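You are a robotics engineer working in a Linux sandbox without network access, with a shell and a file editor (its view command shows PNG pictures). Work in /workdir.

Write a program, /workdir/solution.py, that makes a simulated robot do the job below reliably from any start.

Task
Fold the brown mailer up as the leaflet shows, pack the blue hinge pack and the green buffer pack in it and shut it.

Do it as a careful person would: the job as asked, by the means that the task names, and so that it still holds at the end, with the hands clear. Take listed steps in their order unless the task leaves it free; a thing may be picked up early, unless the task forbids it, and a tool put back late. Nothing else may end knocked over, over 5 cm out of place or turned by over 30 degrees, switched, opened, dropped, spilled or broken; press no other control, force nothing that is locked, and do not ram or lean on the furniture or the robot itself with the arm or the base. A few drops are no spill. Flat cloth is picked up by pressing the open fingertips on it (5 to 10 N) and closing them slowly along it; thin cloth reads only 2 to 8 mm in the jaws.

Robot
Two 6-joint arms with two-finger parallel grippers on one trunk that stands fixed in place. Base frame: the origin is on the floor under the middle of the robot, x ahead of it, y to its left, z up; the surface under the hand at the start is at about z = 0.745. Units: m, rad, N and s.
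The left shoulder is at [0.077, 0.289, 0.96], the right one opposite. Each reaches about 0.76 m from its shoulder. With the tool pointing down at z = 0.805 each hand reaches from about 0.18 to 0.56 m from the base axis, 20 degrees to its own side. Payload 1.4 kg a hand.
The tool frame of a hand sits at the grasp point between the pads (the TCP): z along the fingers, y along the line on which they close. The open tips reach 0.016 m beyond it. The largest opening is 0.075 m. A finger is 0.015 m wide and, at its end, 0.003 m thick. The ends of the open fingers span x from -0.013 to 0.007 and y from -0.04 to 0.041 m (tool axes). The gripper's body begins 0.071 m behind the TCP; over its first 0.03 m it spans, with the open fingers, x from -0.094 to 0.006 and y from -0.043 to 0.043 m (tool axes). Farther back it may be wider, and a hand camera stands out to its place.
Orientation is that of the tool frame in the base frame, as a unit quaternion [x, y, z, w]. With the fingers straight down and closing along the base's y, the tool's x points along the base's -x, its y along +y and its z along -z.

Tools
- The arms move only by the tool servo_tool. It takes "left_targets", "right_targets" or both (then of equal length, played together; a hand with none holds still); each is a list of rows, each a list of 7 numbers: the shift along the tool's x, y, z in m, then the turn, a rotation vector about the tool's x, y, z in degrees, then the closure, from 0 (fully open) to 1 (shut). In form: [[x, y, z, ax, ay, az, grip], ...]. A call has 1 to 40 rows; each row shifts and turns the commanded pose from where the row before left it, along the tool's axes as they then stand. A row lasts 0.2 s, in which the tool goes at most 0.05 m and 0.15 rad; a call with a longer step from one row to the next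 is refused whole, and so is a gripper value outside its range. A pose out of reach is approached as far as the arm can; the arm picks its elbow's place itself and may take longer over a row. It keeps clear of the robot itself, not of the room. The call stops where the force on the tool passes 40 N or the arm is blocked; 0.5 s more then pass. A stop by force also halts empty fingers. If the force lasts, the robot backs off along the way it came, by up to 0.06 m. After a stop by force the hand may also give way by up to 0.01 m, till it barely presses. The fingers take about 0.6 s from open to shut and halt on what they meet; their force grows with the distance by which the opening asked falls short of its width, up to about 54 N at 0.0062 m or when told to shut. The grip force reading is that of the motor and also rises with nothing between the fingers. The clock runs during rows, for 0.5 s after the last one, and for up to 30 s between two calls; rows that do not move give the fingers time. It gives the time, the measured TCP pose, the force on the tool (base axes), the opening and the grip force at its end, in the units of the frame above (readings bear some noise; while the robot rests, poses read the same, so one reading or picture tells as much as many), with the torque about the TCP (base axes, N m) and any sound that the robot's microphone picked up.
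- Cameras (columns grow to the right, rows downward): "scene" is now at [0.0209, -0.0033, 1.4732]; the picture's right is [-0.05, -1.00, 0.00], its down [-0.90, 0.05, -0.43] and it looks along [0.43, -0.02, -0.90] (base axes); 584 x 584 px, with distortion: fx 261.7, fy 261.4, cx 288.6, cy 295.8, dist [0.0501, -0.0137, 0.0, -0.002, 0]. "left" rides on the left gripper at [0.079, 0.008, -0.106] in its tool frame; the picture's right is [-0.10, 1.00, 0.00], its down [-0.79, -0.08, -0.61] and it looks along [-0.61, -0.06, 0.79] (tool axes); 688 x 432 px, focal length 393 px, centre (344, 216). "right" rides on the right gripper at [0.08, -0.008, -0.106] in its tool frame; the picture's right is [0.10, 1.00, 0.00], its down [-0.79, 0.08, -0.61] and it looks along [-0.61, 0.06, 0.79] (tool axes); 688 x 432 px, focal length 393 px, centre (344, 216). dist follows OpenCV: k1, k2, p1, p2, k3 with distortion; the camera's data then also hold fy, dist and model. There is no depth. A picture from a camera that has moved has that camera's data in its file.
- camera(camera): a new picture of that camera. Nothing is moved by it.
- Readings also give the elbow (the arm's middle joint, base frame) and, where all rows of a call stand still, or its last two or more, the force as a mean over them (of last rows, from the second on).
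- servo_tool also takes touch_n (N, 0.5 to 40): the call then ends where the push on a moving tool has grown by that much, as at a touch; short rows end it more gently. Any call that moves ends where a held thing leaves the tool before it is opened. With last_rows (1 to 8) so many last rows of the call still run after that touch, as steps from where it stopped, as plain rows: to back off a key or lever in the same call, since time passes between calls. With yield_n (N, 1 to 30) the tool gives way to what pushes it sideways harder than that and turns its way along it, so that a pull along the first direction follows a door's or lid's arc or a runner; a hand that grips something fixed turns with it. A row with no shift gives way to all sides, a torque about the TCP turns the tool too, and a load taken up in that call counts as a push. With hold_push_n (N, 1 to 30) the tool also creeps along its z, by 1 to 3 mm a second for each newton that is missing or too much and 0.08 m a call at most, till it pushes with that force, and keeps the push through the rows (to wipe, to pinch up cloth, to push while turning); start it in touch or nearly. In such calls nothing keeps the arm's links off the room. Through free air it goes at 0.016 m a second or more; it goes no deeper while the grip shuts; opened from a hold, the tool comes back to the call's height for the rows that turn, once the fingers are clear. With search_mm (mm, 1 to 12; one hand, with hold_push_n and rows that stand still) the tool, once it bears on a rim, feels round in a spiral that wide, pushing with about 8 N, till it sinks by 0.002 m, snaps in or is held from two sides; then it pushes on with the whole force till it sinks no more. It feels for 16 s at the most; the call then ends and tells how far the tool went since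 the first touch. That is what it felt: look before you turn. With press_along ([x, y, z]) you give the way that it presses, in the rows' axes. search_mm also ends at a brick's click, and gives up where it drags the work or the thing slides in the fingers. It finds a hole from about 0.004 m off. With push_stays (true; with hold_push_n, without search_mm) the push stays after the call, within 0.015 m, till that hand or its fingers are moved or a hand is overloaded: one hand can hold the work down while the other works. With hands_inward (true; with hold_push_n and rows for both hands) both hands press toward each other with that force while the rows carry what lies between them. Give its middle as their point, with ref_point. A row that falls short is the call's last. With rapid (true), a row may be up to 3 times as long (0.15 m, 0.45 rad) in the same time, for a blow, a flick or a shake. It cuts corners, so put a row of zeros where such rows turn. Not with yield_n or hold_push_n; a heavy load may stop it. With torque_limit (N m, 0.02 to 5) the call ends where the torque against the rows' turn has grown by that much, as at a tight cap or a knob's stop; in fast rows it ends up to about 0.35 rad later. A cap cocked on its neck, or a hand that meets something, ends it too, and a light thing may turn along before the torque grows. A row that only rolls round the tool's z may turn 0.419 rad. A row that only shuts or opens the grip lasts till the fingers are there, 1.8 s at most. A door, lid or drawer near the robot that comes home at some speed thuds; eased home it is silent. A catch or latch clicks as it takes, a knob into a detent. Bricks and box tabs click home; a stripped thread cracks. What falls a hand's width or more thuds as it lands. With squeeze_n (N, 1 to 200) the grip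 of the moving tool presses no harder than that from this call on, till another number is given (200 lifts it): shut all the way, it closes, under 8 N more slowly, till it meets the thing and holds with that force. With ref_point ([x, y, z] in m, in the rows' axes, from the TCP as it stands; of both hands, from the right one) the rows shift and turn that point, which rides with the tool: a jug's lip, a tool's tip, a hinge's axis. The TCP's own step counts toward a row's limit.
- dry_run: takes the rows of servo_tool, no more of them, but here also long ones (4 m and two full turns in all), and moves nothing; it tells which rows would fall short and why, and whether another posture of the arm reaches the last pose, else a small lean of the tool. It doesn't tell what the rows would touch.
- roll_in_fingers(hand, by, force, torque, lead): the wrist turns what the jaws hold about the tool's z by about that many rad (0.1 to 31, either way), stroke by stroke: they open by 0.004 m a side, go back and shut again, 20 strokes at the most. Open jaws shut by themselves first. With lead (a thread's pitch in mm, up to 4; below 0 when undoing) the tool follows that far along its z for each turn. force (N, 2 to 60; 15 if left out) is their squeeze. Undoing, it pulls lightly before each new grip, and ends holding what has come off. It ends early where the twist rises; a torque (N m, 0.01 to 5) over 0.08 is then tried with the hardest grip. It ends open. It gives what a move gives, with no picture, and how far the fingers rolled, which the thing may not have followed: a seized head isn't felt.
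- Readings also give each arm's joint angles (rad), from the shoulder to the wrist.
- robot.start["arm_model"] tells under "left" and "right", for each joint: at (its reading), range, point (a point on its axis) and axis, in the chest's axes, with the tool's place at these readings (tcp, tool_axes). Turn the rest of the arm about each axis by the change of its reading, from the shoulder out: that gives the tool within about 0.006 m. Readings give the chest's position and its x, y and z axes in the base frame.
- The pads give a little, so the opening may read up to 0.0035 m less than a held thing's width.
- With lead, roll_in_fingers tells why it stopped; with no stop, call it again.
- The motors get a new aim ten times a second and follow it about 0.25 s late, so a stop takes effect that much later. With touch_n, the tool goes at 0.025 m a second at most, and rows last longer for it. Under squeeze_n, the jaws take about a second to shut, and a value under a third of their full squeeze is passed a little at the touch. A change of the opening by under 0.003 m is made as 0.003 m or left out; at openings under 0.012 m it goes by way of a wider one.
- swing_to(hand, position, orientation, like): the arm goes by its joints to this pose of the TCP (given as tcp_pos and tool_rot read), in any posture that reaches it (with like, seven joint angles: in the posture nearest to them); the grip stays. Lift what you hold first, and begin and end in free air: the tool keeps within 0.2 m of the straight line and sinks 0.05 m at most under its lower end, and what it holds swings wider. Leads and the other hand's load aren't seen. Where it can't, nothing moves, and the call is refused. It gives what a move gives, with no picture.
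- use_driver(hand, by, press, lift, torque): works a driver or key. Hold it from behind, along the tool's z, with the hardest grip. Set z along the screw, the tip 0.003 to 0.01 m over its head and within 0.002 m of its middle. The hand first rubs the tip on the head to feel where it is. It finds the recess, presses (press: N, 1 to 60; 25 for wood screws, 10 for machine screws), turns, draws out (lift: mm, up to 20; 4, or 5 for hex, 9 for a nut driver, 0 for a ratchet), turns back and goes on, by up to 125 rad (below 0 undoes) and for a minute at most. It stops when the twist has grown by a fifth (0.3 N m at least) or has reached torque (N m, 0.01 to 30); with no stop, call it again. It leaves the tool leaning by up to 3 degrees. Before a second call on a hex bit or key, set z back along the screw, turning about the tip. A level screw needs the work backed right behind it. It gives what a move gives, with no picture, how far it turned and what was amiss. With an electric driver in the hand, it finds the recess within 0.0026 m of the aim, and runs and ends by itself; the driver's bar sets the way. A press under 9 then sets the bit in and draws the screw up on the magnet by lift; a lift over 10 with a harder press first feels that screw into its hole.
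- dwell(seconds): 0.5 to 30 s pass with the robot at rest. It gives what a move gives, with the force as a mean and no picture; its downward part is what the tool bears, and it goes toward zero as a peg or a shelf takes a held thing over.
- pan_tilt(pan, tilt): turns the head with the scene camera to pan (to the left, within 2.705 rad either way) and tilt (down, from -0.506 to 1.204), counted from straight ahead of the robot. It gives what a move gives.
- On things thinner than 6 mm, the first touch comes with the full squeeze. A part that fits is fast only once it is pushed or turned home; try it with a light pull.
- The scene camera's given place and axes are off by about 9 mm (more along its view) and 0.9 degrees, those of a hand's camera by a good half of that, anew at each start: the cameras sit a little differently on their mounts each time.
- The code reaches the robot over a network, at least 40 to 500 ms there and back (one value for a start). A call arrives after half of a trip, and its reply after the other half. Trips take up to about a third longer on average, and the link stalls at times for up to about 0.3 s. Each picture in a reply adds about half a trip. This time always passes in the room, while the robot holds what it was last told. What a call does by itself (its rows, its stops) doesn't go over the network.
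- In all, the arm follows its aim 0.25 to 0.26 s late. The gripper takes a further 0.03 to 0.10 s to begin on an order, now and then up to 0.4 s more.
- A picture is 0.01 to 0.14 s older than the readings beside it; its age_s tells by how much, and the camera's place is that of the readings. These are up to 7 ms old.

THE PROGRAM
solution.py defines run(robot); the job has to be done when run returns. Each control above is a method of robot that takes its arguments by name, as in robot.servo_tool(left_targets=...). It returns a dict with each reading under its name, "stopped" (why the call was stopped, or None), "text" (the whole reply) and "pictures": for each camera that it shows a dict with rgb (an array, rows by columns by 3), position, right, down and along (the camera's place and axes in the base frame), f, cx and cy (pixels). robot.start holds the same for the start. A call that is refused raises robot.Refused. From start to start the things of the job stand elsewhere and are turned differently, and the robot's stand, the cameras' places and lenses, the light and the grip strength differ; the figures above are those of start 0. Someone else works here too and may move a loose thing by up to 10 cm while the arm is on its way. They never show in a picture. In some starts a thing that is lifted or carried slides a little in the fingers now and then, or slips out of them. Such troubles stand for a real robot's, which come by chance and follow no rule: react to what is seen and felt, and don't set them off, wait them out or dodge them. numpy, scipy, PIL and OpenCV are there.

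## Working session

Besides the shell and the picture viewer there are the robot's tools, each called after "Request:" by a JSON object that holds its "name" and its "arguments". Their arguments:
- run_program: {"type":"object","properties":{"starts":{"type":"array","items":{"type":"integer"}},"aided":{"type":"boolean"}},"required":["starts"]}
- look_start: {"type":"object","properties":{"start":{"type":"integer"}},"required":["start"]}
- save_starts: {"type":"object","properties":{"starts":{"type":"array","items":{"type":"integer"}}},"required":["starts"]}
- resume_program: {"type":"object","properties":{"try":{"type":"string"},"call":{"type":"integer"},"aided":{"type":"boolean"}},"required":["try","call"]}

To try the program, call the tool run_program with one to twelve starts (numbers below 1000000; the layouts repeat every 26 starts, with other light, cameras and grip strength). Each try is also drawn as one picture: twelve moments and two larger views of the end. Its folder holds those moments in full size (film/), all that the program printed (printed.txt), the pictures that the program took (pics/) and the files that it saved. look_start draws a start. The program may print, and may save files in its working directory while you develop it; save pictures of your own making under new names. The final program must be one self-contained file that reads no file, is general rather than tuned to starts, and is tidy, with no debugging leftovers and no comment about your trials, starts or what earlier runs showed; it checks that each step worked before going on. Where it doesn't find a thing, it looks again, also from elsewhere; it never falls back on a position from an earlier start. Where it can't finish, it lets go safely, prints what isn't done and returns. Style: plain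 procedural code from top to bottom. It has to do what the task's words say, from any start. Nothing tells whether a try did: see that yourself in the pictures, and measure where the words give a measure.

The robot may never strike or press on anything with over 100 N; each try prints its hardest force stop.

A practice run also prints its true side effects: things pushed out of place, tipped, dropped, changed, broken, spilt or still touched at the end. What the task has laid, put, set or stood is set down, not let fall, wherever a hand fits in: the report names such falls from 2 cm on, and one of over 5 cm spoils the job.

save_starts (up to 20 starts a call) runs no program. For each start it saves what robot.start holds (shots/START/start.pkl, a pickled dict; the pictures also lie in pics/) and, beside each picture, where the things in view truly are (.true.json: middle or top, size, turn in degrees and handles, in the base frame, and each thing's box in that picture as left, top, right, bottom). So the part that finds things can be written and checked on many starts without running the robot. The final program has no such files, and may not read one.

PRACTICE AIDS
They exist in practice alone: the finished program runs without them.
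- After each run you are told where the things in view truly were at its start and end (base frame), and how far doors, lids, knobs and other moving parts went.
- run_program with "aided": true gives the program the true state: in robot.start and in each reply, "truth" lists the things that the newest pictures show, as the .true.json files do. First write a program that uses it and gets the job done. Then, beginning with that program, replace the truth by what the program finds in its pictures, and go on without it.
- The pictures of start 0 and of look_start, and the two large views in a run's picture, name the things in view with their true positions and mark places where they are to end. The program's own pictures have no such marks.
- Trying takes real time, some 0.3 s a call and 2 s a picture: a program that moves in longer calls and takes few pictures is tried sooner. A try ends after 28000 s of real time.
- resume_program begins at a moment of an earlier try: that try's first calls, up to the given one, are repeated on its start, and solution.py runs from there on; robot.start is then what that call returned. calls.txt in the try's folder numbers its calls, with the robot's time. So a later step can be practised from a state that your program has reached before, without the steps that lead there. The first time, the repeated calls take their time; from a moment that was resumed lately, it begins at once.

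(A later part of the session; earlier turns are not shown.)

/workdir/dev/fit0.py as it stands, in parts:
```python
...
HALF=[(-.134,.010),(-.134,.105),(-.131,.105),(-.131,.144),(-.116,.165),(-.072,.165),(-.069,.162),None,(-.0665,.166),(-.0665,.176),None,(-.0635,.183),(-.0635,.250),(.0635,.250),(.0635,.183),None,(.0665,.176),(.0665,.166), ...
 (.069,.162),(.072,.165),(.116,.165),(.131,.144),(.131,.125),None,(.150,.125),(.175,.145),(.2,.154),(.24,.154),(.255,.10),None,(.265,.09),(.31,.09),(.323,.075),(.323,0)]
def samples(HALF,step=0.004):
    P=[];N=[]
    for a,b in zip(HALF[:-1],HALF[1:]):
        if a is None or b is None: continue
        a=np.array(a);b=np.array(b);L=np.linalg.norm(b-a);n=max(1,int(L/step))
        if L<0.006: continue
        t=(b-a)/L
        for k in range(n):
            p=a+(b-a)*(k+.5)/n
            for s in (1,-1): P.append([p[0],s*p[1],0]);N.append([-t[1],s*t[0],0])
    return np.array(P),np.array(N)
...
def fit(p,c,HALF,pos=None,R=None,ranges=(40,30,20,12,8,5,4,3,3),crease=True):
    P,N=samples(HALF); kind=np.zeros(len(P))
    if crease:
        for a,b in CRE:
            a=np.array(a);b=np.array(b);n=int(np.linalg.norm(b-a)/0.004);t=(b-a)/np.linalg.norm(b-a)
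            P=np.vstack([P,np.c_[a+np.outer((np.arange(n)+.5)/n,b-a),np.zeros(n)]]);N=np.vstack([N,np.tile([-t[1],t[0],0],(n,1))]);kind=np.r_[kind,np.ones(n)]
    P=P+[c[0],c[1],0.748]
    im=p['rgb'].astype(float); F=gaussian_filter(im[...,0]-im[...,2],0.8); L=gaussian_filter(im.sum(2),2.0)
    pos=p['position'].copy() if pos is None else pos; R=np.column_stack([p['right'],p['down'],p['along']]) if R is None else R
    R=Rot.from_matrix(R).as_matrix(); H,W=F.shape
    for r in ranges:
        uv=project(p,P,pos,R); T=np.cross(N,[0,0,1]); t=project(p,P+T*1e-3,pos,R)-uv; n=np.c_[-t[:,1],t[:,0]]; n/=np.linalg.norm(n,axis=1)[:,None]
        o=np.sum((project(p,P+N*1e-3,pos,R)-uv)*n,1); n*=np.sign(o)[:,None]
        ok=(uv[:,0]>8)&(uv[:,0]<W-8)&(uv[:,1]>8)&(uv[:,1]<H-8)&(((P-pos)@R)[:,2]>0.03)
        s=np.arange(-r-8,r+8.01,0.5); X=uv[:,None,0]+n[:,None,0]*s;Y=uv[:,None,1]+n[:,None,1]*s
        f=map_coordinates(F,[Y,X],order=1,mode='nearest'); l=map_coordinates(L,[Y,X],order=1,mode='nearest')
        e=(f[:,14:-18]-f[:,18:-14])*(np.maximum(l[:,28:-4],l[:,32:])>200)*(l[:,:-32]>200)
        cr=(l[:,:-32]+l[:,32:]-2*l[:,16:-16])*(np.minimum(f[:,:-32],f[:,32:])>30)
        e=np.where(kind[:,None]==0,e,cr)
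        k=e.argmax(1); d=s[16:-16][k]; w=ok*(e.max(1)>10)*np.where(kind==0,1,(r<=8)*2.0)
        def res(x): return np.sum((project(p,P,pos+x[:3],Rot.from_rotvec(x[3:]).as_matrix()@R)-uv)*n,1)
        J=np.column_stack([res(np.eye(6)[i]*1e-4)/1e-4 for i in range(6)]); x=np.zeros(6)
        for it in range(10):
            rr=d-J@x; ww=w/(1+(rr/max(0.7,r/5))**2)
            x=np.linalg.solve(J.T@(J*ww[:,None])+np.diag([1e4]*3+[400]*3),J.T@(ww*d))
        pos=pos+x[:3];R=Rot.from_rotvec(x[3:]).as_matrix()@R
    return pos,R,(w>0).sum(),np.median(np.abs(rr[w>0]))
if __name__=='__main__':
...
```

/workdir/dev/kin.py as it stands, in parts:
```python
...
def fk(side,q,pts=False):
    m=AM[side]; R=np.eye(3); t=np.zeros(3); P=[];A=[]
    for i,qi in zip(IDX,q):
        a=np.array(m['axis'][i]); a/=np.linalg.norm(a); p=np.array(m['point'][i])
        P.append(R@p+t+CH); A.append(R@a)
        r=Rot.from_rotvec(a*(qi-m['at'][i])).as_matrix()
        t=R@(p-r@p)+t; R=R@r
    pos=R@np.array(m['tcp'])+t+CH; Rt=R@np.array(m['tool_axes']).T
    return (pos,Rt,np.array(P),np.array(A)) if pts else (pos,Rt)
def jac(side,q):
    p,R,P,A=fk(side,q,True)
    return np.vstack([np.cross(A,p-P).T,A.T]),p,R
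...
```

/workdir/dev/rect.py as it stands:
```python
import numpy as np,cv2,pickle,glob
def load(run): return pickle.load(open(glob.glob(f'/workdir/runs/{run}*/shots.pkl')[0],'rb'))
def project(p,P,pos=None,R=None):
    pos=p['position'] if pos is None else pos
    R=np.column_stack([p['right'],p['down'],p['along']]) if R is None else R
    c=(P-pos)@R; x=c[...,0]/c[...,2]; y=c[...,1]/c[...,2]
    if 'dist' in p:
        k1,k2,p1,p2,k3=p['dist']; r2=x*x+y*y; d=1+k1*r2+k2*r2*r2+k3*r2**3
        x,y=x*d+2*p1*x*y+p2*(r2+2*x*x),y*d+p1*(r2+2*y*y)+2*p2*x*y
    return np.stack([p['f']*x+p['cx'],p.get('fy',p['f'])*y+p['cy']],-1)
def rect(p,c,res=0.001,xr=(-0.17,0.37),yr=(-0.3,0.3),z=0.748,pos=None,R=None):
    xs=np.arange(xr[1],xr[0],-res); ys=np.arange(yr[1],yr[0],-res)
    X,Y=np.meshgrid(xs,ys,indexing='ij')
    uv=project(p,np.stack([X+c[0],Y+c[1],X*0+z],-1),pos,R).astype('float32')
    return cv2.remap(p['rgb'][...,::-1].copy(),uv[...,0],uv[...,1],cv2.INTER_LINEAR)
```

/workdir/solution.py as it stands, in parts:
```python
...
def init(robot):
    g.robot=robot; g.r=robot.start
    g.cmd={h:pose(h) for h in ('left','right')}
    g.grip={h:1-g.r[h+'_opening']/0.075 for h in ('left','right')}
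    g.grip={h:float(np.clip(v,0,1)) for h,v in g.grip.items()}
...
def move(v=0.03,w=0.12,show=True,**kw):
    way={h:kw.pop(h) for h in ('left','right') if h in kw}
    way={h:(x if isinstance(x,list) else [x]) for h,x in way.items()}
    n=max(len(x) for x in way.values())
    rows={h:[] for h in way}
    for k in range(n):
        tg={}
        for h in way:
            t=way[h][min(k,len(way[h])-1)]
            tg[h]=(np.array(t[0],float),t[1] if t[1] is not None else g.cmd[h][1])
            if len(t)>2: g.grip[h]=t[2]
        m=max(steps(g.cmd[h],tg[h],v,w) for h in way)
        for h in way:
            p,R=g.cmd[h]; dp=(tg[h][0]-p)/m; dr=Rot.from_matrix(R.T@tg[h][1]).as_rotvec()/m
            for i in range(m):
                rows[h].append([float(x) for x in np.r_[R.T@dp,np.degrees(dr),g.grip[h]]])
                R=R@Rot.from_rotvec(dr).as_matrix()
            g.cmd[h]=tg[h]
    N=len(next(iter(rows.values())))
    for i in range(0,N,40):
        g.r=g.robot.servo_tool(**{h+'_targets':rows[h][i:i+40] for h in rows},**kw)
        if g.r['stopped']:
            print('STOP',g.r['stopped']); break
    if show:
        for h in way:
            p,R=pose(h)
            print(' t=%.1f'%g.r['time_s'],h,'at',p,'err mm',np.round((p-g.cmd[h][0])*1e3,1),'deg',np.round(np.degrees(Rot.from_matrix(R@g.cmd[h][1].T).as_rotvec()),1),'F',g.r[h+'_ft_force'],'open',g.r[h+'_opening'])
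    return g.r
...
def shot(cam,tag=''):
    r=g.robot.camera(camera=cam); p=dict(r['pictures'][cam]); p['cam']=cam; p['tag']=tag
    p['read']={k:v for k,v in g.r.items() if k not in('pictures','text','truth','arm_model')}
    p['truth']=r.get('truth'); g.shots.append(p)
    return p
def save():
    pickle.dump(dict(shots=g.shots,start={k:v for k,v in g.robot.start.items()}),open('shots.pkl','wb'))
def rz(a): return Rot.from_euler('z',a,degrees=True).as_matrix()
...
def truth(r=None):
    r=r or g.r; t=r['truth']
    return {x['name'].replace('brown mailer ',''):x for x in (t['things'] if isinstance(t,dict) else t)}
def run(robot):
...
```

View /tmp/m.png

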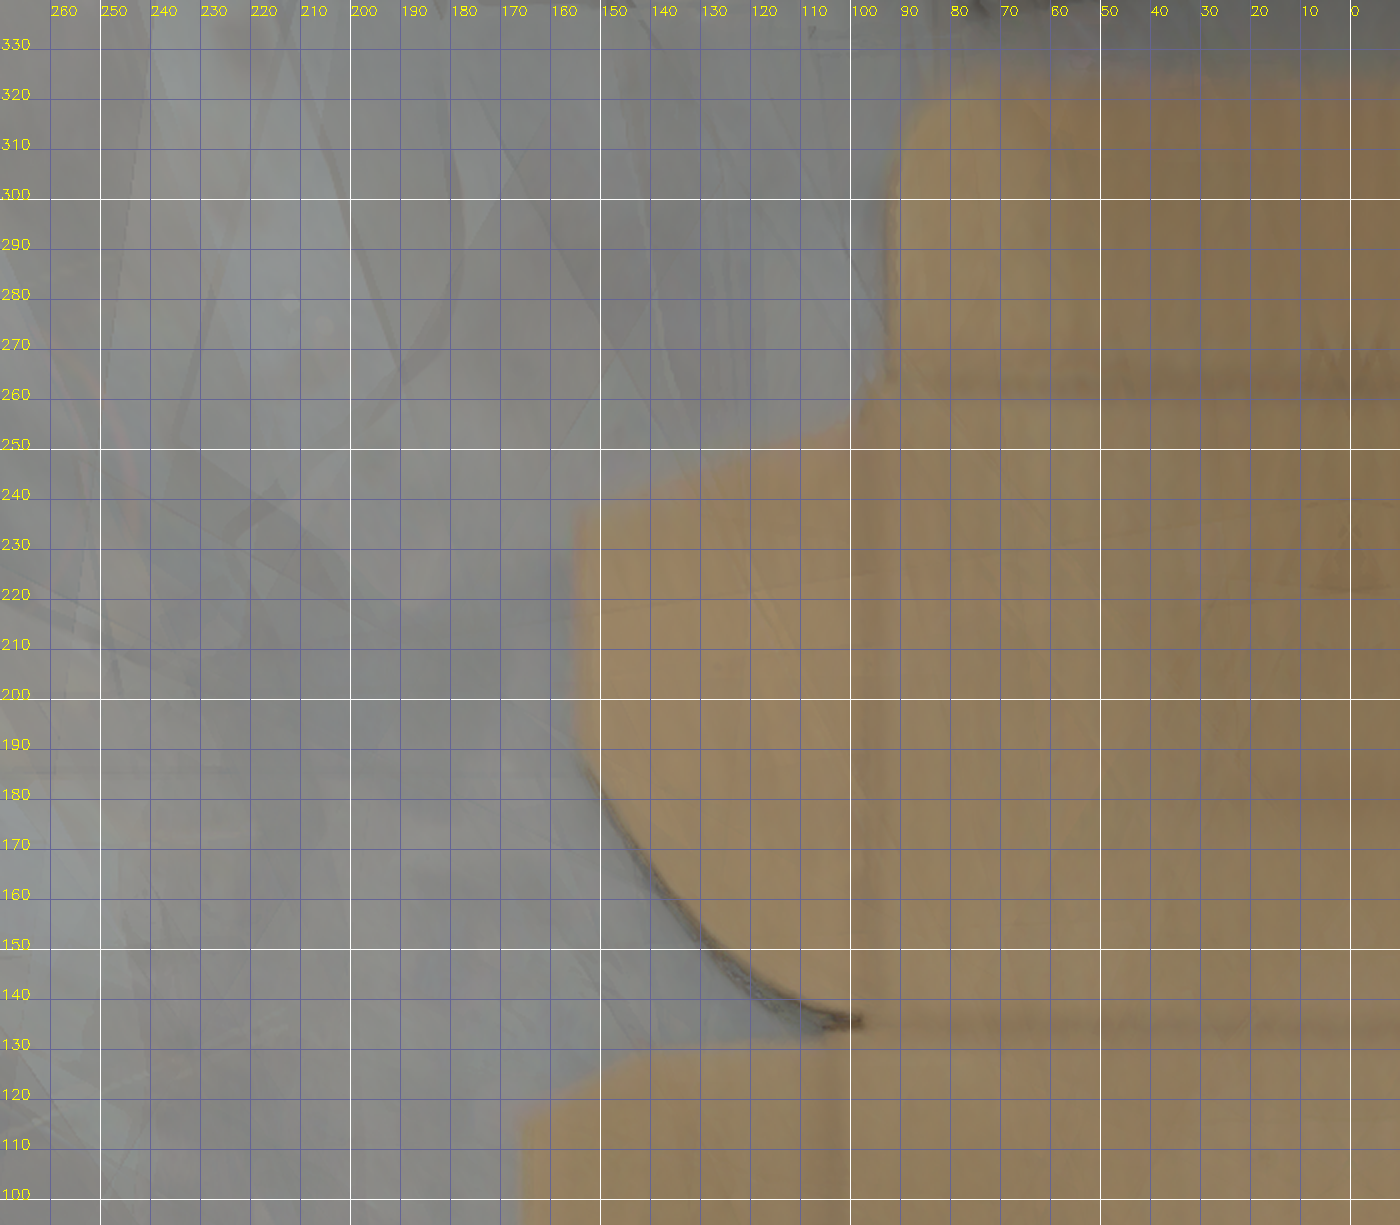

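View /tmp/m2.png

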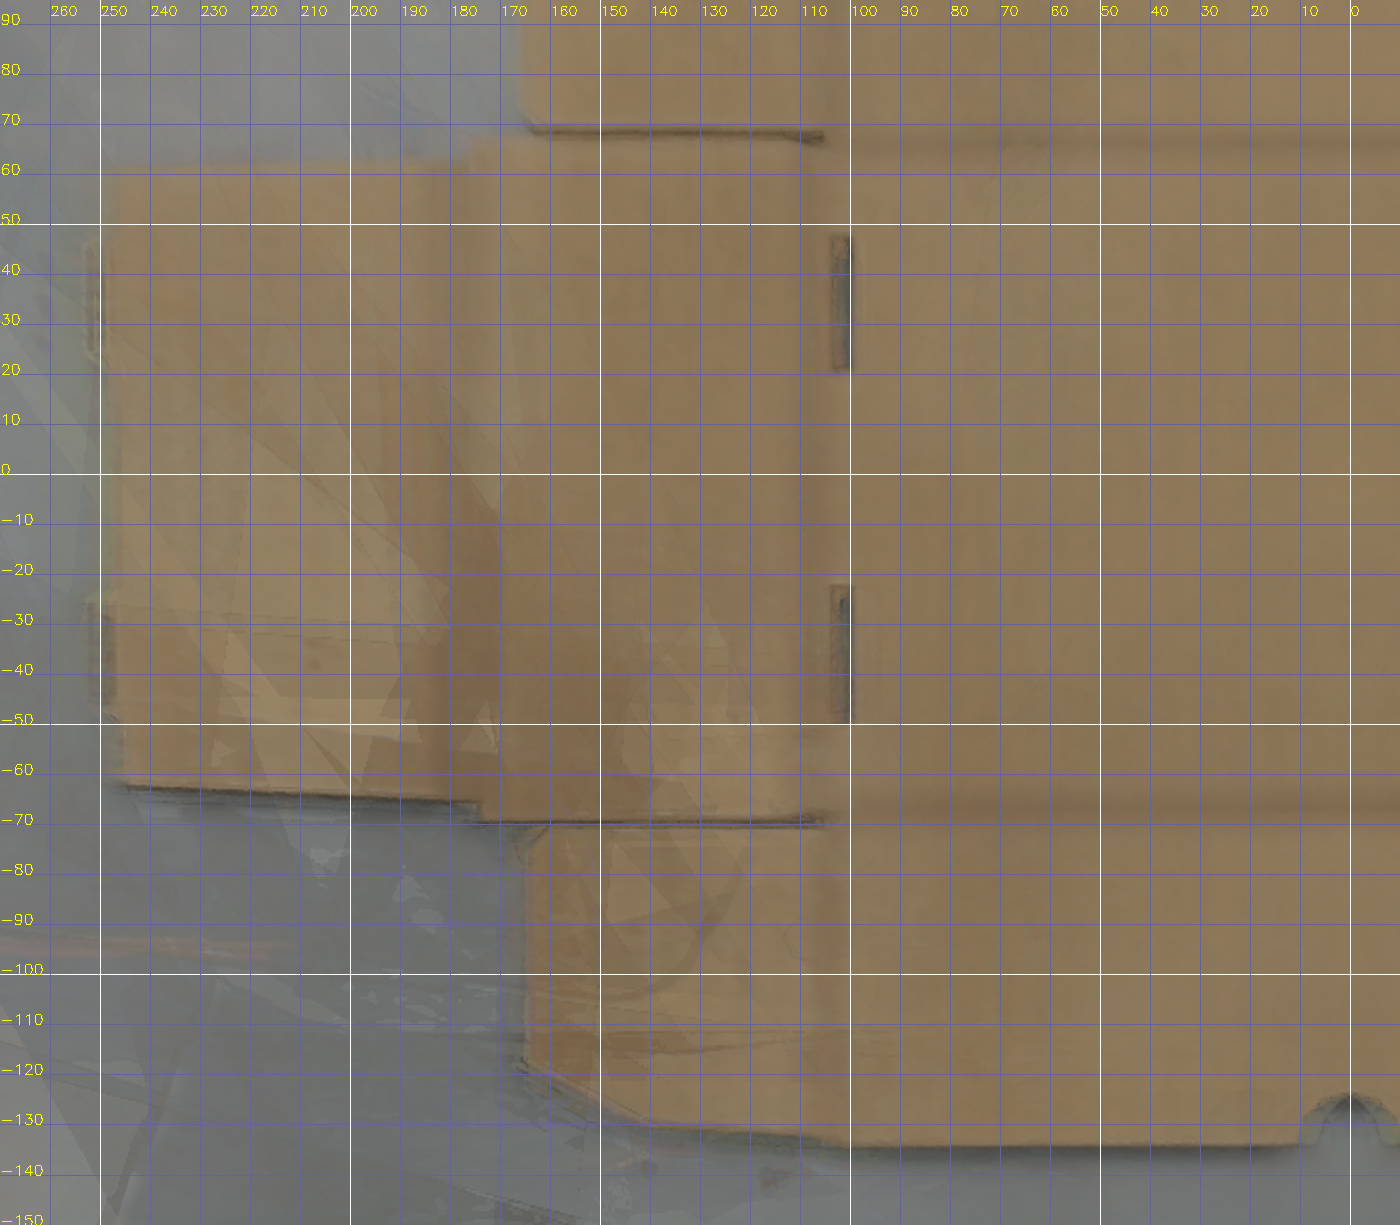

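```bash
cd /workdir; python3 - <<'E'
import re
s=open('dev/fit0.py').read()
a=s.index('HALF=[');b=s.index('def samples')
s=s[:a]+'''HALF=[(-.134,.011),(-.134,.103),None,(-.132,.106),(-.130,.142),(-.117,.165),(-.074,.165),None,(-.068,.167),(-.068,.176),None,(-.064,.183),(-.0615,.248),(-.048,.248),None,(-.022,.248),(.022,.248),None,(.048,.248),(.0615,.248),(.064,.183),None,(.068,.176),(.068,.167),None,
 (.074,.165),(.117,.165),(.130,.142),(.1315,.115),None,(.141,.114),(.146,.122),(.160,.136),(.175,.146),(.187,.152),(.2,.155),(.238,.155),(.256,.099),None,(.265,.093),(.303,.093),(.315,.089),(.322,.081),(.324,.072),(.324,0),None,
 (.0215,.1035),(.0485,.1035),None,(.0485,.099),(.0215,.099),None,(-.0485,.1035),(-.0215,.1035),None,(-.0215,.099),(-.0485,.099)]
'''+s[b:]
s=s.replace("(.0215,.1035),(.0485,.1035),None,(.0485,.099),(.0215,.099),None,(-.0485,.1035),(-.0215,.1035),None,(-.0215,.099),(-.0485,.099)","(.0485,.1035),(.0215,.1035),None,(.0215,.099),(.0485,.099),None,(-.0215,.1035),(-.0485,.1035),None,(-.0485,.099),(-.0215,.099)")
s=s.replace("    return pos,R,(w>0).sum()","    fit.info=J.T@(J*ww[:,None])\n    return pos,R,(w>0).sum()")
s=s.replace("""(l[:,:-32]>200)""","""((l[:,:-32]>200)|(np.abs(np.abs(P[:,1:2]-c[1])-.101)<.004))""").replace("(np.maximum(l[:,28:-4],l[:,32:])>200)","(np.maximum(l[:,28:-4],l[:,32:])>150)")
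open('dev/fit0.py','w').write(s)
E
python3 dev/fit0.py 2>&1 | grep -v Warn
cat > dev/cal0.py <<'E'
from fit0 import *
import kin
from scipy.optimize import least_squares
np.set_printoptions(precision=2,suppress=True,linewidth=200)
D=load('006'); c=[0.375,-0.025]
for h in ('left','right'):
    S=[]
    for p in D['shots']:
        if p['cam']!=h: continue
        pos,R,n,e=fit(p,c,HALF)
        q=np.array(p['read'][h+'_joint angles'])[kin.IDX]
        tp=np.array(p['read'][h+'_tcp_pos']); tR=Rot.from_quat(p['read'][h+'_tool_rot']).as_matrix()
        fp,fR=kin.fk(h,q)
        R0=np.column_stack([p['right'],p['down'],p['along']])
        print(n,round(e,2),'fk-read',(fp-tp)*1e3,np.degrees(Rot.from_matrix(fR@tR.T).as_rotvec()),'cam in tool',tR.T@(p['position']-tp)*1e3,np.degrees(Rot.from_matrix(tR.T@R0).as_rotvec()))
        if n>190: S.append((q,tp,tR,p['position'],R0,pos,R,np.linalg.cholesky(fit.info+np.eye(6)).T))
    def res(x,out=False):
        r=[]
        for q,tp,tR,cp,cR,pos,R,L in S:
            J,_,_=kin.jac(h,q); d=J@x[:6]; dR=Rot.from_rotvec(d[3:]).as_matrix()
            p1,R1=kin.fk(h,q+x[:6]);p0,R0=kin.fk(h,q); dR=R1@R0.T
            tp2=tp+p1-p0; tR2=dR@tR
            cp2=tp2+tR2@(tR.T@(cp-tp)+x[6:9]); cR2=tR2@Rot.from_rotvec(x[9:12]).as_matrix()@tR.T@cR
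            e=np.r_[pos-cp2,Rot.from_matrix(R@cR2.T).as_rotvec()]
            if out: print('   cam mm',e[:3]*1e3,'deg',np.degrees(e[3:]),'at tcp',(e[:3]+np.cross(e[3:],tp2-cp2))*1e3)
            r.append(np.r_[(e[:3]+np.cross(e[3:],tp2-cp2))/0.001,e[3:]/0.005])
        return np.r_[np.concatenate(r),x[:6]/0.04,x[6:9]/0.004,x[9:]/0.008]
    x=least_squares(res,np.zeros(12),loss='soft_l1').x
    print(h,np.degrees(x[:6]),x[6:9]*1e3,np.degrees(x[9:])); res(x,True)
E
cd dev; python3 cal0.py
```

```text
1 left 336 0.51 [ -4.1 -10.4   0.5] [ 0.69 -1.59  4.1 ]
2 left 332 0.51 [ -5.5 -12.6   0.7] [ 0.8  -1.57  3.88]
3 left 216 0.46 [ -7.1 -14.1  -3.8] [ 1.19 -2.72  3.92]
4 left 343 0.49 [-13.2  -4.4   4.3] [-0.11 -0.36  4.52]
5 left 180 0.47 [-12.5   5.5  -0.6] [-0.31 -0.72  4.17]
6 left 353 0.5 [-9.7 -8.6  4.6] [ 0.26 -0.5   3.64]
7 left 214 0.5 [ -3.3 -15.9  -1. ] [ 0.21 -1.52  4.64]
8 left 343 0.5 [ -3.9 -10.   -1.7] [-1.08 -1.22  3.94]
9 left 408 0.49 [-13.6  -2.7   2. ] [-1.25  0.4   3.43]
10 left 316 0.52 [  3.  -11.8  -2.2] [-0.02 -1.92  4.27]
11 right 350 0.5 [-6.4 -1.9 -9.3] [ 0.61 -2.77 -1.81]
12 right 349 0.5 [-7.1 -0.4 -9.5] [ 0.59 -2.8  -1.65]
13 right 202 0.49 [-10.1   2.2 -13.8] [-0.23 -4.05 -1.81]
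14 right 482 0.49 [-1.8  3.4 -5.5] [ 1.18 -2.06 -2.07]
15 right 220 0.49 [-4.   4.8 -8.2] [ 1.56 -2.28 -1.98]
16 right 378 0.49 [-2.8  4.6 -9.4] [ 0.44 -2.41 -1.57]
17 right 215 0.51 [-2.2  4.3 -9.3] [ 1.31 -2.28 -2.11]
18 right 354 0.51 [-2.2 -0.6 -5.4] [ 1.99 -1.84 -1.66]
19 right 419 0.5 [-0.8  3.  -1.9] [ 1.18 -1.9  -1.71]
20 right 301 0.49 [-4.4 -0.7 -6.5] [ 1.08 -2.54 -1.92]
336 0.51 fk-read [ 0.23  0.11 -0.06] [-0.08 -0.02  0.08] cam in tool [  79.56    7.7  -106.05] [-28.26 -31.33  91.7 ]
332 0.51 fk-read [-0.14  0.52  0.2 ] [0.13 0.03 0.06] cam in tool [  79.87    7.51 -106.01] [-28.36 -31.19  91.76]
216 0.46 fk-read [-0.4   0.29 -0.02] [ 0.07  0.09 -0.04] cam in tool [  79.89    7.94 -105.79] [-28.29 -31.21  91.76]
343 0.49 fk-read [-0.   -0.08 -0.06] [-0.02 -0.    0.03] cam in tool [  79.84    7.2  -105.85] [-28.34 -31.49  91.8 ]
180 0.47 fk-read [-0.16  0.19 -0.21] [-0.01  0.02 -0.1 ] cam in tool [  79.52    7.32 -105.84] [-28.41 -31.5   91.73]
353 0.5 fk-read [-0.26 -0.12 -0.19] [ 0.05  0.05 -0.04] cam in tool [  80.02    7.65 -105.78] [-28.15 -31.2   91.68]
214 0.5 fk-read [-0.12 -0.28  0.39] [-0.08 -0.08 -0.13] cam in tool [  80.27    7.97 -106.24] [-28.34 -31.32  91.78]
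343 0.5 fk-read [ 0.23 -0.11 -0.04] [-0.07 -0.03  0.  ] cam in tool [  79.72    7.5  -106.22] [-28.29 -31.38  91.71]
408 0.49 fk-read [ 0.08  0.22 -0.22] [-0.01  0.07  0.  ] cam in tool [  79.73    7.81 -106.13] [-28.32 -31.34  91.69]
316 0.52 fk-read [-0.06  0.18 -0.29] [-0.02 -0.05 -0.04] cam in tool [  79.88    8.31 -106.18] [-28.43 -31.22  91.8 ]
left [ 0.06 -0.31  0.4  -0.39  1.06  4.17] [ 3.64 -4.21 -1.47] [ 0.63 -0.56  0.01]
   cam mm [-0.51  2.18 -0.24] deg [-0.19 -0.21  0.13] at tcp [-0.08  1.94 -0.02]
   cam mm [-1.98  0.02 -0.19] deg [-0.07 -0.22 -0.1 ] at tcp [-1.51 -0.24  0.06]
   cam mm [-3.03 -1.86 -4.57] deg [-0.13 -1.46  0.07] at tcp [ 0.15 -2.09 -3.22]
   cam mm [ 0.45 -1.88  3.87] deg [0.35 0.31 0.44] at tcp [ 0.42 -0.82  3.14]
   cam mm [ 0.42 -1.    0.01] deg [-0.07 -0.82 -0.44] at tcp [ 1.25 -1.62  1.03]
   cam mm [ 0.23 -3.72 -0.39] deg [0.69 0.04 0.55] at tcp [ 0.14 -1.63 -0.42]
   cam mm [-0.9   2.4  -0.73] deg [0.41 0.35 0.04] at tcp [-1.35  3.01 -1.4 ]
   cam mm [-1.09  2.97  2.72] deg [ 0.2   0.19 -0.46] at tcp [-1.94  2.46  2.15]
   cam mm [-0.27  0.35 -1.46] deg [-0.12 -0.27  0.14] at tcp [ 0.1   0.34 -1.16]
350 0.5 fk-read [-0.07  0.24  0.03] [0.12 0.02 0.04] cam in tool [  78.78   -8.16 -106.06] [-30.48 -27.55  81.09]
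349 0.5 fk-read [ 0.01 -0.28  0.14] [-0.18  0.04 -0.09] cam in tool [  79.02   -7.74 -106.56] [-30.36 -27.66  81.13]
202 0.49 fk-read [ 0.08 -0.14  0.27] [-0.01  0.03 -0.02] cam in tool [  78.38   -7.98 -106.54] [-30.36 -27.66  81.12]
482 0.49 fk-read [ 0.1  -0.09  0.04] [ 0.1   0.09 -0.1 ] cam in tool [  79.63   -8.91 -106.34] [-30.7  -27.58  81.09]
220 0.49 fk-read [-0.41  0.37 -0.03] [ 0.08 -0.   -0.03] cam in tool [  79.82   -8.03 -106.39] [-30.62 -27.66  81.1 ]
378 0.49 fk-read [ 0.25 -0.15 -0.05] [ 0.01  0.1  -0.09] cam in tool [  78.74   -8.47 -106.56] [-30.53 -27.52  81.21]
215 0.51 fk-read [-0.06  0.01 -0.07] [-0.    0.05  0.01] cam in tool [  78.99   -8.12 -106.38] [-30.42 -27.55  81.06]
354 0.51 fk-read [-0.16  0.01  0.05] [0.04 0.05 0.02] cam in tool [  78.91   -8.01 -106.11] [-30.49 -27.6   81.14]
419 0.5 fk-read [0.06 0.09 0.12] [-0.03  0.01 -0.05] cam in tool [  79.62   -8.38 -106.64] [-30.44 -27.33  81.16]
301 0.49 fk-read [-0.17 -0.24 -0.43] [-0.16  0.02 -0.07] cam in tool [  79.28   -7.51 -106.1 ] [-30.44 -27.78  80.98]
right [ 0.92 -1.82  2.14 -2.78  0.46  2.57] [-0.95 -5.62  6.38] [ 0.03 -0.18  0.17]
   cam mm [-2.15 -5.46 -1.54] deg [ 0.43 -0.21 -0.09] at tcp [-1.72 -4.73 -1.2 ]
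   cam mm [-2.96 -4.09 -1.8 ] deg [ 0.41 -0.24  0.07] at tcp [-2.52 -3.22 -1.44]
   cam mm [-3.58  1.55 -2.4 ] deg [ 0.16 -1.39 -0.2 ] at tcp [-0.72  1.69 -1.12]
   cam mm [-0.11  2.58  5.89] deg [-0.16  0.33 -0.23] at tcp [-0.34  2.16  5.46]
   cam mm [-1.33  3.75 -0.49] deg [-0.51 -0.44 -0.17] at tcp [-0.33  2.88 -1.24]
   cam mm [ 0.2   0.89 -0.88] deg [ 0.1  -0.62  0.19] at tcp [ 0.84  1.21 -0.16]
   cam mm [ 1.33  5.24 -0.11] deg [-0.27 -0.09 -0.26] at tcp [ 1.54  4.41 -0.04]
   cam mm [-0.78 -1.58  0.78] deg [-0.38  0.31  0.13] at tcp [-1.16 -1.77  0.11]
   cam mm [-0.91 -1.08  5.11] deg [-0.57 -0.04  0.05] at tcp [-0.94 -1.59  4.3 ]
   cam mm [-0.42 -0.36  3.83] deg [ 0.12 -0.05 -0.06] at tcp [-0.37 -0.27  3.85]
```

```bash
cd /workdir; cat > dev/lib1.py <<'E'
import numpy as np, cv2, pickle
from types import SimpleNamespace
from scipy.spatial.transform import Rotation as Rot
np.set_printoptions(precision=1,suppress=True,linewidth=200)
HANDS=('left','right'); IDX=[0,1,3,4,5,6]; TIP=0.016
S=SimpleNamespace()
def rotv(v): return cv2.Rodrigues(np.asarray(v,float))[0]
def logr(R): return Rot.from_matrix(R).as_rotvec()
def rx(a): return rotv([np.radians(a),0,0])
def ry(a): return rotv([0,np.radians(a),0])
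def rz(a): return rotv([0,0,np.radians(a)])
def frame(z,x):
    z=np.array(z,float);z/=np.linalg.norm(z);x=np.array(x,float);x=x-z*(x@z);x/=np.linalg.norm(x)
    return np.column_stack([x,np.cross(z,x),z])
DOWN=frame([0,0,-1],[-1,0,0])
def fk(h,q):
    m=S.arm[h]; R=np.eye(3); t=S.chest.copy(); P=[];A=[]
    for a,p,d in zip(m.axis,m.point,q-m.at):
        P.append(R@p+t);A.append(R@a); r=rotv(a*d); t=R@(p-r@p)+t; R=R@r
    pos=R@m.tcp+t; A=np.array(A)
    return pos,R@m.R,np.vstack([np.cross(A,pos-np.array(P)).T,A.T])
def ik(h,p,R,q):
    q=q.copy(); L=S.arm[h].lim
    for it in range(60):
        pp,RR,J=fk(h,q); e=np.r_[p-pp,0.2*logr(R@RR.T)]
        if np.linalg.norm(e)<5e-5: break
        J[3:]*=0.2; d=J.T@np.linalg.solve(J@J.T+2e-5*np.eye(6),e)
        q=np.clip(q+d*min(1,0.3/np.abs(d).max()),L[:,0],L[:,1])
    return q,np.linalg.norm(e)
def setup(robot,model,chest=(0,0,0.96)):
    S.robot=robot; S.chest=np.array(chest,float); S.arm={}
    for h in HANDS:
        m=model[h]; ax=np.array(m['axis'])[IDX]
        S.arm[h]=SimpleNamespace(axis=ax/np.linalg.norm(ax,axis=1)[:,None],point=np.array(m['point'])[IDX],at=np.array(m['at'])[IDX],
            tcp=np.array(m['tcp']),R=Rot.from_matrix(np.array(m['tool_axes']).T).as_matrix(),lim=np.array(m['range'])[IDX]+[0.03,-0.03],off=np.zeros(6))
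    S.org=np.zeros(3); S.Rb=np.eye(3); S.shots=[]; S.verbose=True
def joints(h): return np.array(S.r[h+'_joint angles'])[IDX]
def sync(h):
    a=S.arm[h]; a.q=joints(h); a.cmd=fk(h,a.q)[:2]; a.aim=where(h)
def init(robot):
    setup(robot,robot.start['arm_model']); S.r=robot.start
    for h in HANDS: sync(h); S.arm[h].grip=float(np.clip(1-S.r[h+'_opening']/0.075,0,1))
def tip_of(h,q):
    p,R,_=fk(h,q+S.arm[h].off); return S.Rb.T@(p+TIP*R[:,2]-S.org)*1e3,S.Rb.T@R
def where(h): return tip_of(h,joints(h))
def rebase():
    for h in HANDS: S.arm[h].aim=tip_of(h,S.arm[h].q)
def solve(h,p,R,q):
    a=S.arm[h]; Rw=S.Rb@R
    q,e=ik(h,S.org+S.Rb@p*1e-3-TIP*Rw[:,2],Rw,q+a.off); return q-a.off,e
def move(v=25,w=6,tag='',**kw):
    way={h:kw.pop(h) for h in HANDS if h in kw}
    way={h:(x if isinstance(x,list) else [x]) for h,x in way.items()}
    rows={h:[] for h in way}
    for k in range(max(len(x) for x in way.values())):
        tg={}
        for h in way:
            a=S.arm[h]; t=way[h][min(k,len(way[h])-1)]
            tg[h]=(a.aim[0] if t[0] is None else np.array(t[0],float),a.aim[1] if t[1] is None else t[1])
            if len(t)>2: a.grip=t[2]
        n=max(1,*[int(np.ceil(max(np.linalg.norm(tg[h][0]-S.arm[h].aim[0])/v,np.degrees(np.linalg.norm(logr(S.arm[h].aim[1].T@tg[h][1])))/w))) for h in way])
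        for h in way:
            a=S.arm[h]; p0,R0=a.aim; dr=logr(R0.T@tg[h][1])
            for i in range(1,n+1):
                p=p0+(tg[h][0]-p0)*i/n
                a.q,e=solve(h,p,R0@rotv(dr*i/n),a.q)
                if e>1e-3: print('  IK short',h,k,p,round(e*1e3,1),np.degrees(a.q))
                p,R,_=fk(h,a.q); cp,cR=a.cmd
                rows[h].append([float(x) for x in np.r_[cR.T@(p-cp),np.degrees(logr(cR.T@R)),a.grip]]); a.cmd=(p,R)
            a.aim=tg[h]
    N=len(next(iter(rows.values())))
    for i in range(0,N,40):
        S.r=S.robot.servo_tool(**{h+'_targets':rows[h][i:i+40] for h in rows},**kw)
        extra=[l for l in S.r['text'].split('\n') if l.split(':')[0] not in S.r or 'sound' in l]
        extra=[l for l in extra if not l.startswith(('left joints','right joints'))]
        if extra: print('  TEXT',extra)
        if S.r['stopped']:
            print('  STOP',S.r['stopped'])
            for h in way: sync(h)
            break
    if S.verbose:
        for h in way:
            p,R=where(h); a=S.arm[h]
            print('%s t=%.0f %s at'%(tag,S.r['time_s'],h[0]),p,'err',p-a.aim[0],np.degrees(logr(R@a.aim[1].T)),'F',S.r[h+'_ft_force'],'op %.1f'%(S.r[h+'_opening']*1e3))
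    return S.r
def shot(cam,tag=''):
    r=S.robot.camera(camera=cam); p=dict(r['pictures'][cam]); p['cam']=cam; p['tag']=tag
    p['read']={k:v for k,v in S.r.items() if k not in('pictures','text','truth','arm_model')}
    p['truth']=r.get('truth'); S.shots.append(p); S.rt=r
    return p
def save(): pickle.dump(dict(shots=S.shots,start=dict(S.robot.start)),open('shots.pkl','wb'))
def truth(r=None):
    t=(r or S.r)['truth']
    return {x['name'].replace('brown mailer ',''):x for x in (t['things'] if isinstance(t,dict) else t)}
ABBR={'front wall':'F','back wall':'B','lid':'Lid','left front ear':'lfe','right front ear':'rfe','left back ear':'lbe','right back ear':'rbe','left outer wall':'lO','left wall top':'lT','left inner wall':'lI','right outer wall':'rO','right wall top':'rT','right inner wall':'rI','left lid wing':'lW','right lid wing':'rW'}
def state(r=None):
    T=truth(r); b=T.get('brown mailer')
    s='' if b is None else 'box %s yaw %.0f tilt %s '%((np.array(b['centre'])-S.org)*1e3,b['yaw']+90,b['tilt'])
    print('   >>',s+' '.join('%s=%.0f'%(ABBR.get(n,n),T[n]['now']) for n in sorted(T) if 'now' in T[n] and abs(T[n]['now'])>0.5),'(%d)'%len(T))
def cal2():
    S.arm['left'].off=np.radians([0.06,-0.31,0.4,-0.39,1.06,4.17]); S.arm['right'].off=np.radians([0.92,-1.82,2.14,-2.78,0.46,2.57])
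    S.org=np.array([0.375,-0.025,0.745]); rebase()
E
cat > dev/e4.py <<'E'
def run(robot):
    init(robot); cal2()
    move(left=([-100,250,150],DOWN,0),right=([0,-250,150],DOWN,1))
    shot('scene'); state(S.rt)
    RR=rx(25)@rz(70)@DOWN
    move(right=[([0,-60,60],RR),([0,-60,15],RR)])
    for z in (10,6,3,0,-3,-6,-10): move(right=([0,-60,z],RR),v=5)
    RL=ry(-45)@rz(-90)@DOWN
    print(RL)
    f=RL[:,1]*37.5*(1 if RL[2,1]>0 else -1)
    move(left=[(np.array([-150,60,60])+f,RL),(np.array([-150,60,15])+f,RL)])
    for z in (10,6,3,0,-3,-6): move(left=(np.array([-150,60,z])+f,RL),v=5)
    shot('left')
    for x in (-142,-136,-132,-128,-124):
        move(left=(np.array([x,60,-3])+f,RL),v=3); state()
    shot('left'); shot('scene')
    for a in (10,20,30,45,60):
        r=57; move(left=(np.array([-66.5-r*np.cos(np.radians(a)),60,-3+r*np.sin(np.radians(a))])+f,RL),v=4); state()
    shot('left'); shot('scene'); state(S.rt)
    save()
E
cat dev/lib1.py dev/e4.py > solution.py
```

```text
(no output)
```

Request:
{"name": "run_program", "arguments": {"starts": [2], "aided": true}}

```text
start 2: the program ran to its end; ended at 32 s after 32 calls; force stops 0; side effects: spares mailer is still touched; picture: runs/007_start2/film.png
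truly, at the start (base frame, m): brown mailer middle [0.375, -0.025, 0.746], turned -90.0 degrees; blue hinge pack middle [0.44, 0.312, 0.755], turned 83.0 degrees; brown mailer inside top [0.379, -0.025, 0.748], turned -90.0 degrees; green buffer pack middle [0.389, -0.379, 0.754], turned -79.0 degrees; brown mailer left front ear middle [0.276, 0.11, 0.746], turned to -0.0 degrees (shut 90.0, open 0.0); brown mailer right front ear middle [0.276, -0.16, 0.746], turned to -0.0 degrees (shut 90.0, open 0.0); brown mailer front wall middle [0.275, -0.025, 0.746], turned to 0.0 degrees (shut 90.0, open 0.0); brown mailer left outer wall middle [0.375, 0.117, 0.746], turned to 0.0 degrees (shut 90.0, open 0.0); brown mailer right outer wall middle [0.375, -0.167, 0.746], turned to 0.0 degrees (shut 90.0, open 0.0); brown mailer right wall top middle [0.375, -0.205, 0.746], turned to 0.0 degrees (shut 90.0, open 0.0); brown mailer left wall top middle [0.375, 0.155, 0.746], turned to 0.0 degrees (shut 90.0, open 0.0); brown mailer right inner wall middle [0.375, -0.242, 0.746], turned to 0.0 degrees (shut 90.0, open 0.0); brown mailer left inner wall middle [0.375, 0.192, 0.746], turned to 0.0 degrees (shut 90.0, open 0.0); brown mailer right back ear middle [0.474, -0.16, 0.746], turned to 0.0 degrees (shut 90.0, open 0.0); brown mailer left back ear middle [0.474, 0.11, 0.746], turned to 0.0 degrees (shut 90.0, open 0.0); brown mailer back wall middle [0.476, -0.025, 0.746], turned to -0.0 degrees (shut 90.0, open 0.0)
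truly, at the end (base frame, m): brown mailer middle [0.375, -0.025, 0.746], turned -90.0 degrees; blue hinge pack middle [0.44, 0.312, 0.755], turned 83.0 degrees; brown mailer inside top [0.379, -0.025, 0.748], turned -90.0 degrees; green buffer pack middle [0.389, -0.379, 0.754], turned -79.0 degrees; brown mailer right outer wall middle [0.375, -0.167, 0.746], turned to 0.0 degrees (shut 90.0, open 0.0); brown mailer right wall top middle [0.375, -0.205, 0.746], turned to -0.0 degrees (shut 90.0, open 0.0); brown mailer right back ear middle [0.474, -0.16, 0.746], turned to 0.0 degrees (shut 90.0, open 0.0); brown mailer back wall middle [0.476, -0.025, 0.746], turned to 0.0 degrees (shut 90.0, open 0.0); brown mailer right front ear middle [0.276, -0.16, 0.746], turned to 0.0 degrees (shut 90.0, open 0.0); brown mailer front wall middle [0.275, -0.025, 0.746], turned to 0.0 degrees (shut 90.0, open 0.0); brown mailer right inner wall middle [0.375, -0.242, 0.746], turned to -0.0 degrees (shut 90.0, open 0.0); brown mailer left front ear middle [0.276, 0.11, 0.747], turned to -0.0 degrees (shut 90.0, open 0.0); brown mailer left outer wall middle [0.375, 0.118, 0.746], turned to -0.0 degrees (shut 90.0, open 0.0); brown mailer left wall top middle [0.375, 0.155, 0.746], turned to -0.0 degrees (shut 90.0, open 0.0); brown mailer left inner wall middle [0.375, 0.192, 0.746], turned to 0.0 degrees (shut 90.0, open 0.0); brown mailer right lid wing middle [0.576, -0.147, 0.746], turned to 0.0 degrees (shut 90.0, open 0.0)
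truly, parts that move: brown mailer left front ear turns from 90 (shut) to 0 (open) degrees: -0 at the start, -0 to -0 on the way, -0 at the end; brown mailer right front ear turns from 90 (shut) to 0 (open) degrees: -0 at the start, -0 to -0 on the way, 0 at the end; brown mailer front wall turns from 90 (shut) to 0 (open) degrees: 0 at the start, 0 to 0 on the way, 0 at the end; brown mailer left outer wall turns from 90 (shut) to 0 (open) degrees: 0 at the start, 0 to 0 on the way, -0 at the end; brown mailer right outer wall turns from 90 (shut) to 0 (open) degrees: 0 at the start, 0 to 0 on the way, 0 at the end; brown mailer right wall top turns from 90 (shut) to 0 (open) degrees: 0 at the start, 0 to 0 on the way, -0 at the end; brown mailer left wall top turns from 90 (shut) to 0 (open) degrees: 0 at the start, 0 to 0 on the way, -0 at the end; brown mailer right inner wall turns from 90 (shut) to 0 (open) degrees: 0 at the start, 0 to 0 on the way, -0 at the end
[ 0.  -0.5 -0.7] F [-1.2, -0.7, 2.6] op 0.0
 t=10 r at [  2.3 -59.4   8. ] err [ 2.3  0.6 11. ] [ 0.  -0.5 -0.7] F [-1.0, -0.7, 4.5] op 0.0
 t=11 r at [  2.6 -59.3   8. ] err [ 2.6  0.7 14. ] [ 0.1 -0.6 -0.7] F [-2.0, -1.5, 8.1] op 0.0
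 t=12 r at [  2.7 -60.    7.5] err [ 2.7 -0.  17.5] [ 0.2 -0.4 -0.8] F [-3.6, -3.4, 11.2] op 0.0
[[-0.   0.7  0.7]
 [ 1.   0.   0. ]
 [-0.   0.7 -0.7]]
 t=15 l at [-119.1   89.8   97.7] err [ 4.4 29.8 56.2] [-6.   6.  13.9] F [0.1, -1.1, 0.6] op 75.1
 t=16 l at [-119.1   89.8   97.7] err [ 4.4 29.8 61.2] [-6.   6.  13.9] F [0.7, -0.6, 0.1] op 75.1
 t=17 l at [-119.1   89.8   97.7] err [ 4.4 29.8 65.2] [-6.   6.  13.9] F [-0.1, 0.8, 0.3] op 75.1
 t=18 l at [-119.1   89.8   97.7] err [ 4.4 29.8 68.2] [-6.   6.  13.9] F [0.6, 0.0, 0.1] op 75.1
 t=18 l at [-119.1   89.8   97.7] err [ 4.4 29.8 71.2] [-6.   6.  13.9] F [1.9, -0.7, 0.1] op 75.1
 t=19 l at [-119.1   89.8   97.7] err [ 4.4 29.8 74.2] [-6.   6.  13.9] F [0.5, -0.1, -0.5] op 75.1
 t=20 l at [-119.1   89.8   97.7] err [ 4.4 29.8 77.2] [-6.   6.  13.9] F [-0.1, -0.1, -0.1] op 75.1
 t=21 l at [-113.1   90.6   98.4] err [ 2.4 30.6 74.9] [-5.6  5.8 13.5] F [0.0, -0.1, -0.2] op 75.1
   >> box [0. 0. 1.] yaw 0 tilt 0  (16)
 t=22 l at [-106.7   92.2   98. ] err [ 2.8 32.2 74.5] [-5.5  5.7 13.6] F [0.0, -0.6, 0.7] op 75.1
   >> box [0. 0. 1.] yaw 0 tilt 0  (16)
 t=23 l at [-103.1   92.    98.3] err [ 2.4 32.  74.8] [-5.7  5.5 13.6] F [-0.8, 0.5, 0.8] op 75.1
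   >> box [0. 0. 1.] yaw 0 tilt 0  (16)
 t=24 l at [-99.3  93.6  98.3] err [ 2.2 33.6 74.8] [-5.5  5.4 13.6] F [-0.8, -0.7, 0.5] op 75.1
   >> box [0. 0. 1.] yaw 0 tilt 0  (16)
 t=25 l at [-94.5  94.2  98.3] err [ 3.  34.2 74.8] [-5.7  5.2 13.6] F [-1.2, -0.2, -0.4] op 75.1
   >> box [0. 0. 1.] yaw 0 tilt 0  (16)
 t=27 l at [-93.7  98.4 103. ] err [ 2.5 38.4 69.6] [-5.1  5.3 13.6] F [0.3, -0.2, -1.2] op 75.1
   >> box [0. 0. 1.] yaw 0 tilt 0  (16)
 t=28 l at [-90.4 101.3 112. ] err [ 3.1 41.3 69. ] [-4.7  5.3 13.6] F [0.1, 1.2, -0.2] op 75.1
   >> box [0. 0. 1.] yaw 0 tilt 0  (16)
 t=29 l at [-84.8 102.8 120.2] err [ 4.5 42.8 68.2] [-4.7  5.2 13.7] F [-0.6, -0.4, 0.9] op 75.1
   >> box [0. 0. 1.] yaw 0 tilt 0  (16)
 t=31 l at [-74.9 106.6 131.4] err [ 5.4 46.6 67.6] [-4.8  5.3 13.8] F [0.3, -0.1, -0.8] op 75.1
   >> box [0. 0. 1.] yaw 0 tilt 0  (16)
 t=32 l at [-64.1 112.1 138.5] err [ 4.4 52.1 65.6] [-4.3  5.6 13.4] F [-1.1, 0.2, -0.7] op 75.1
   >> box [0. 0. 1.] yaw 0 tilt 0  (16)
   >> box [0. 0. 1.] yaw 0 tilt 0  (16)
```

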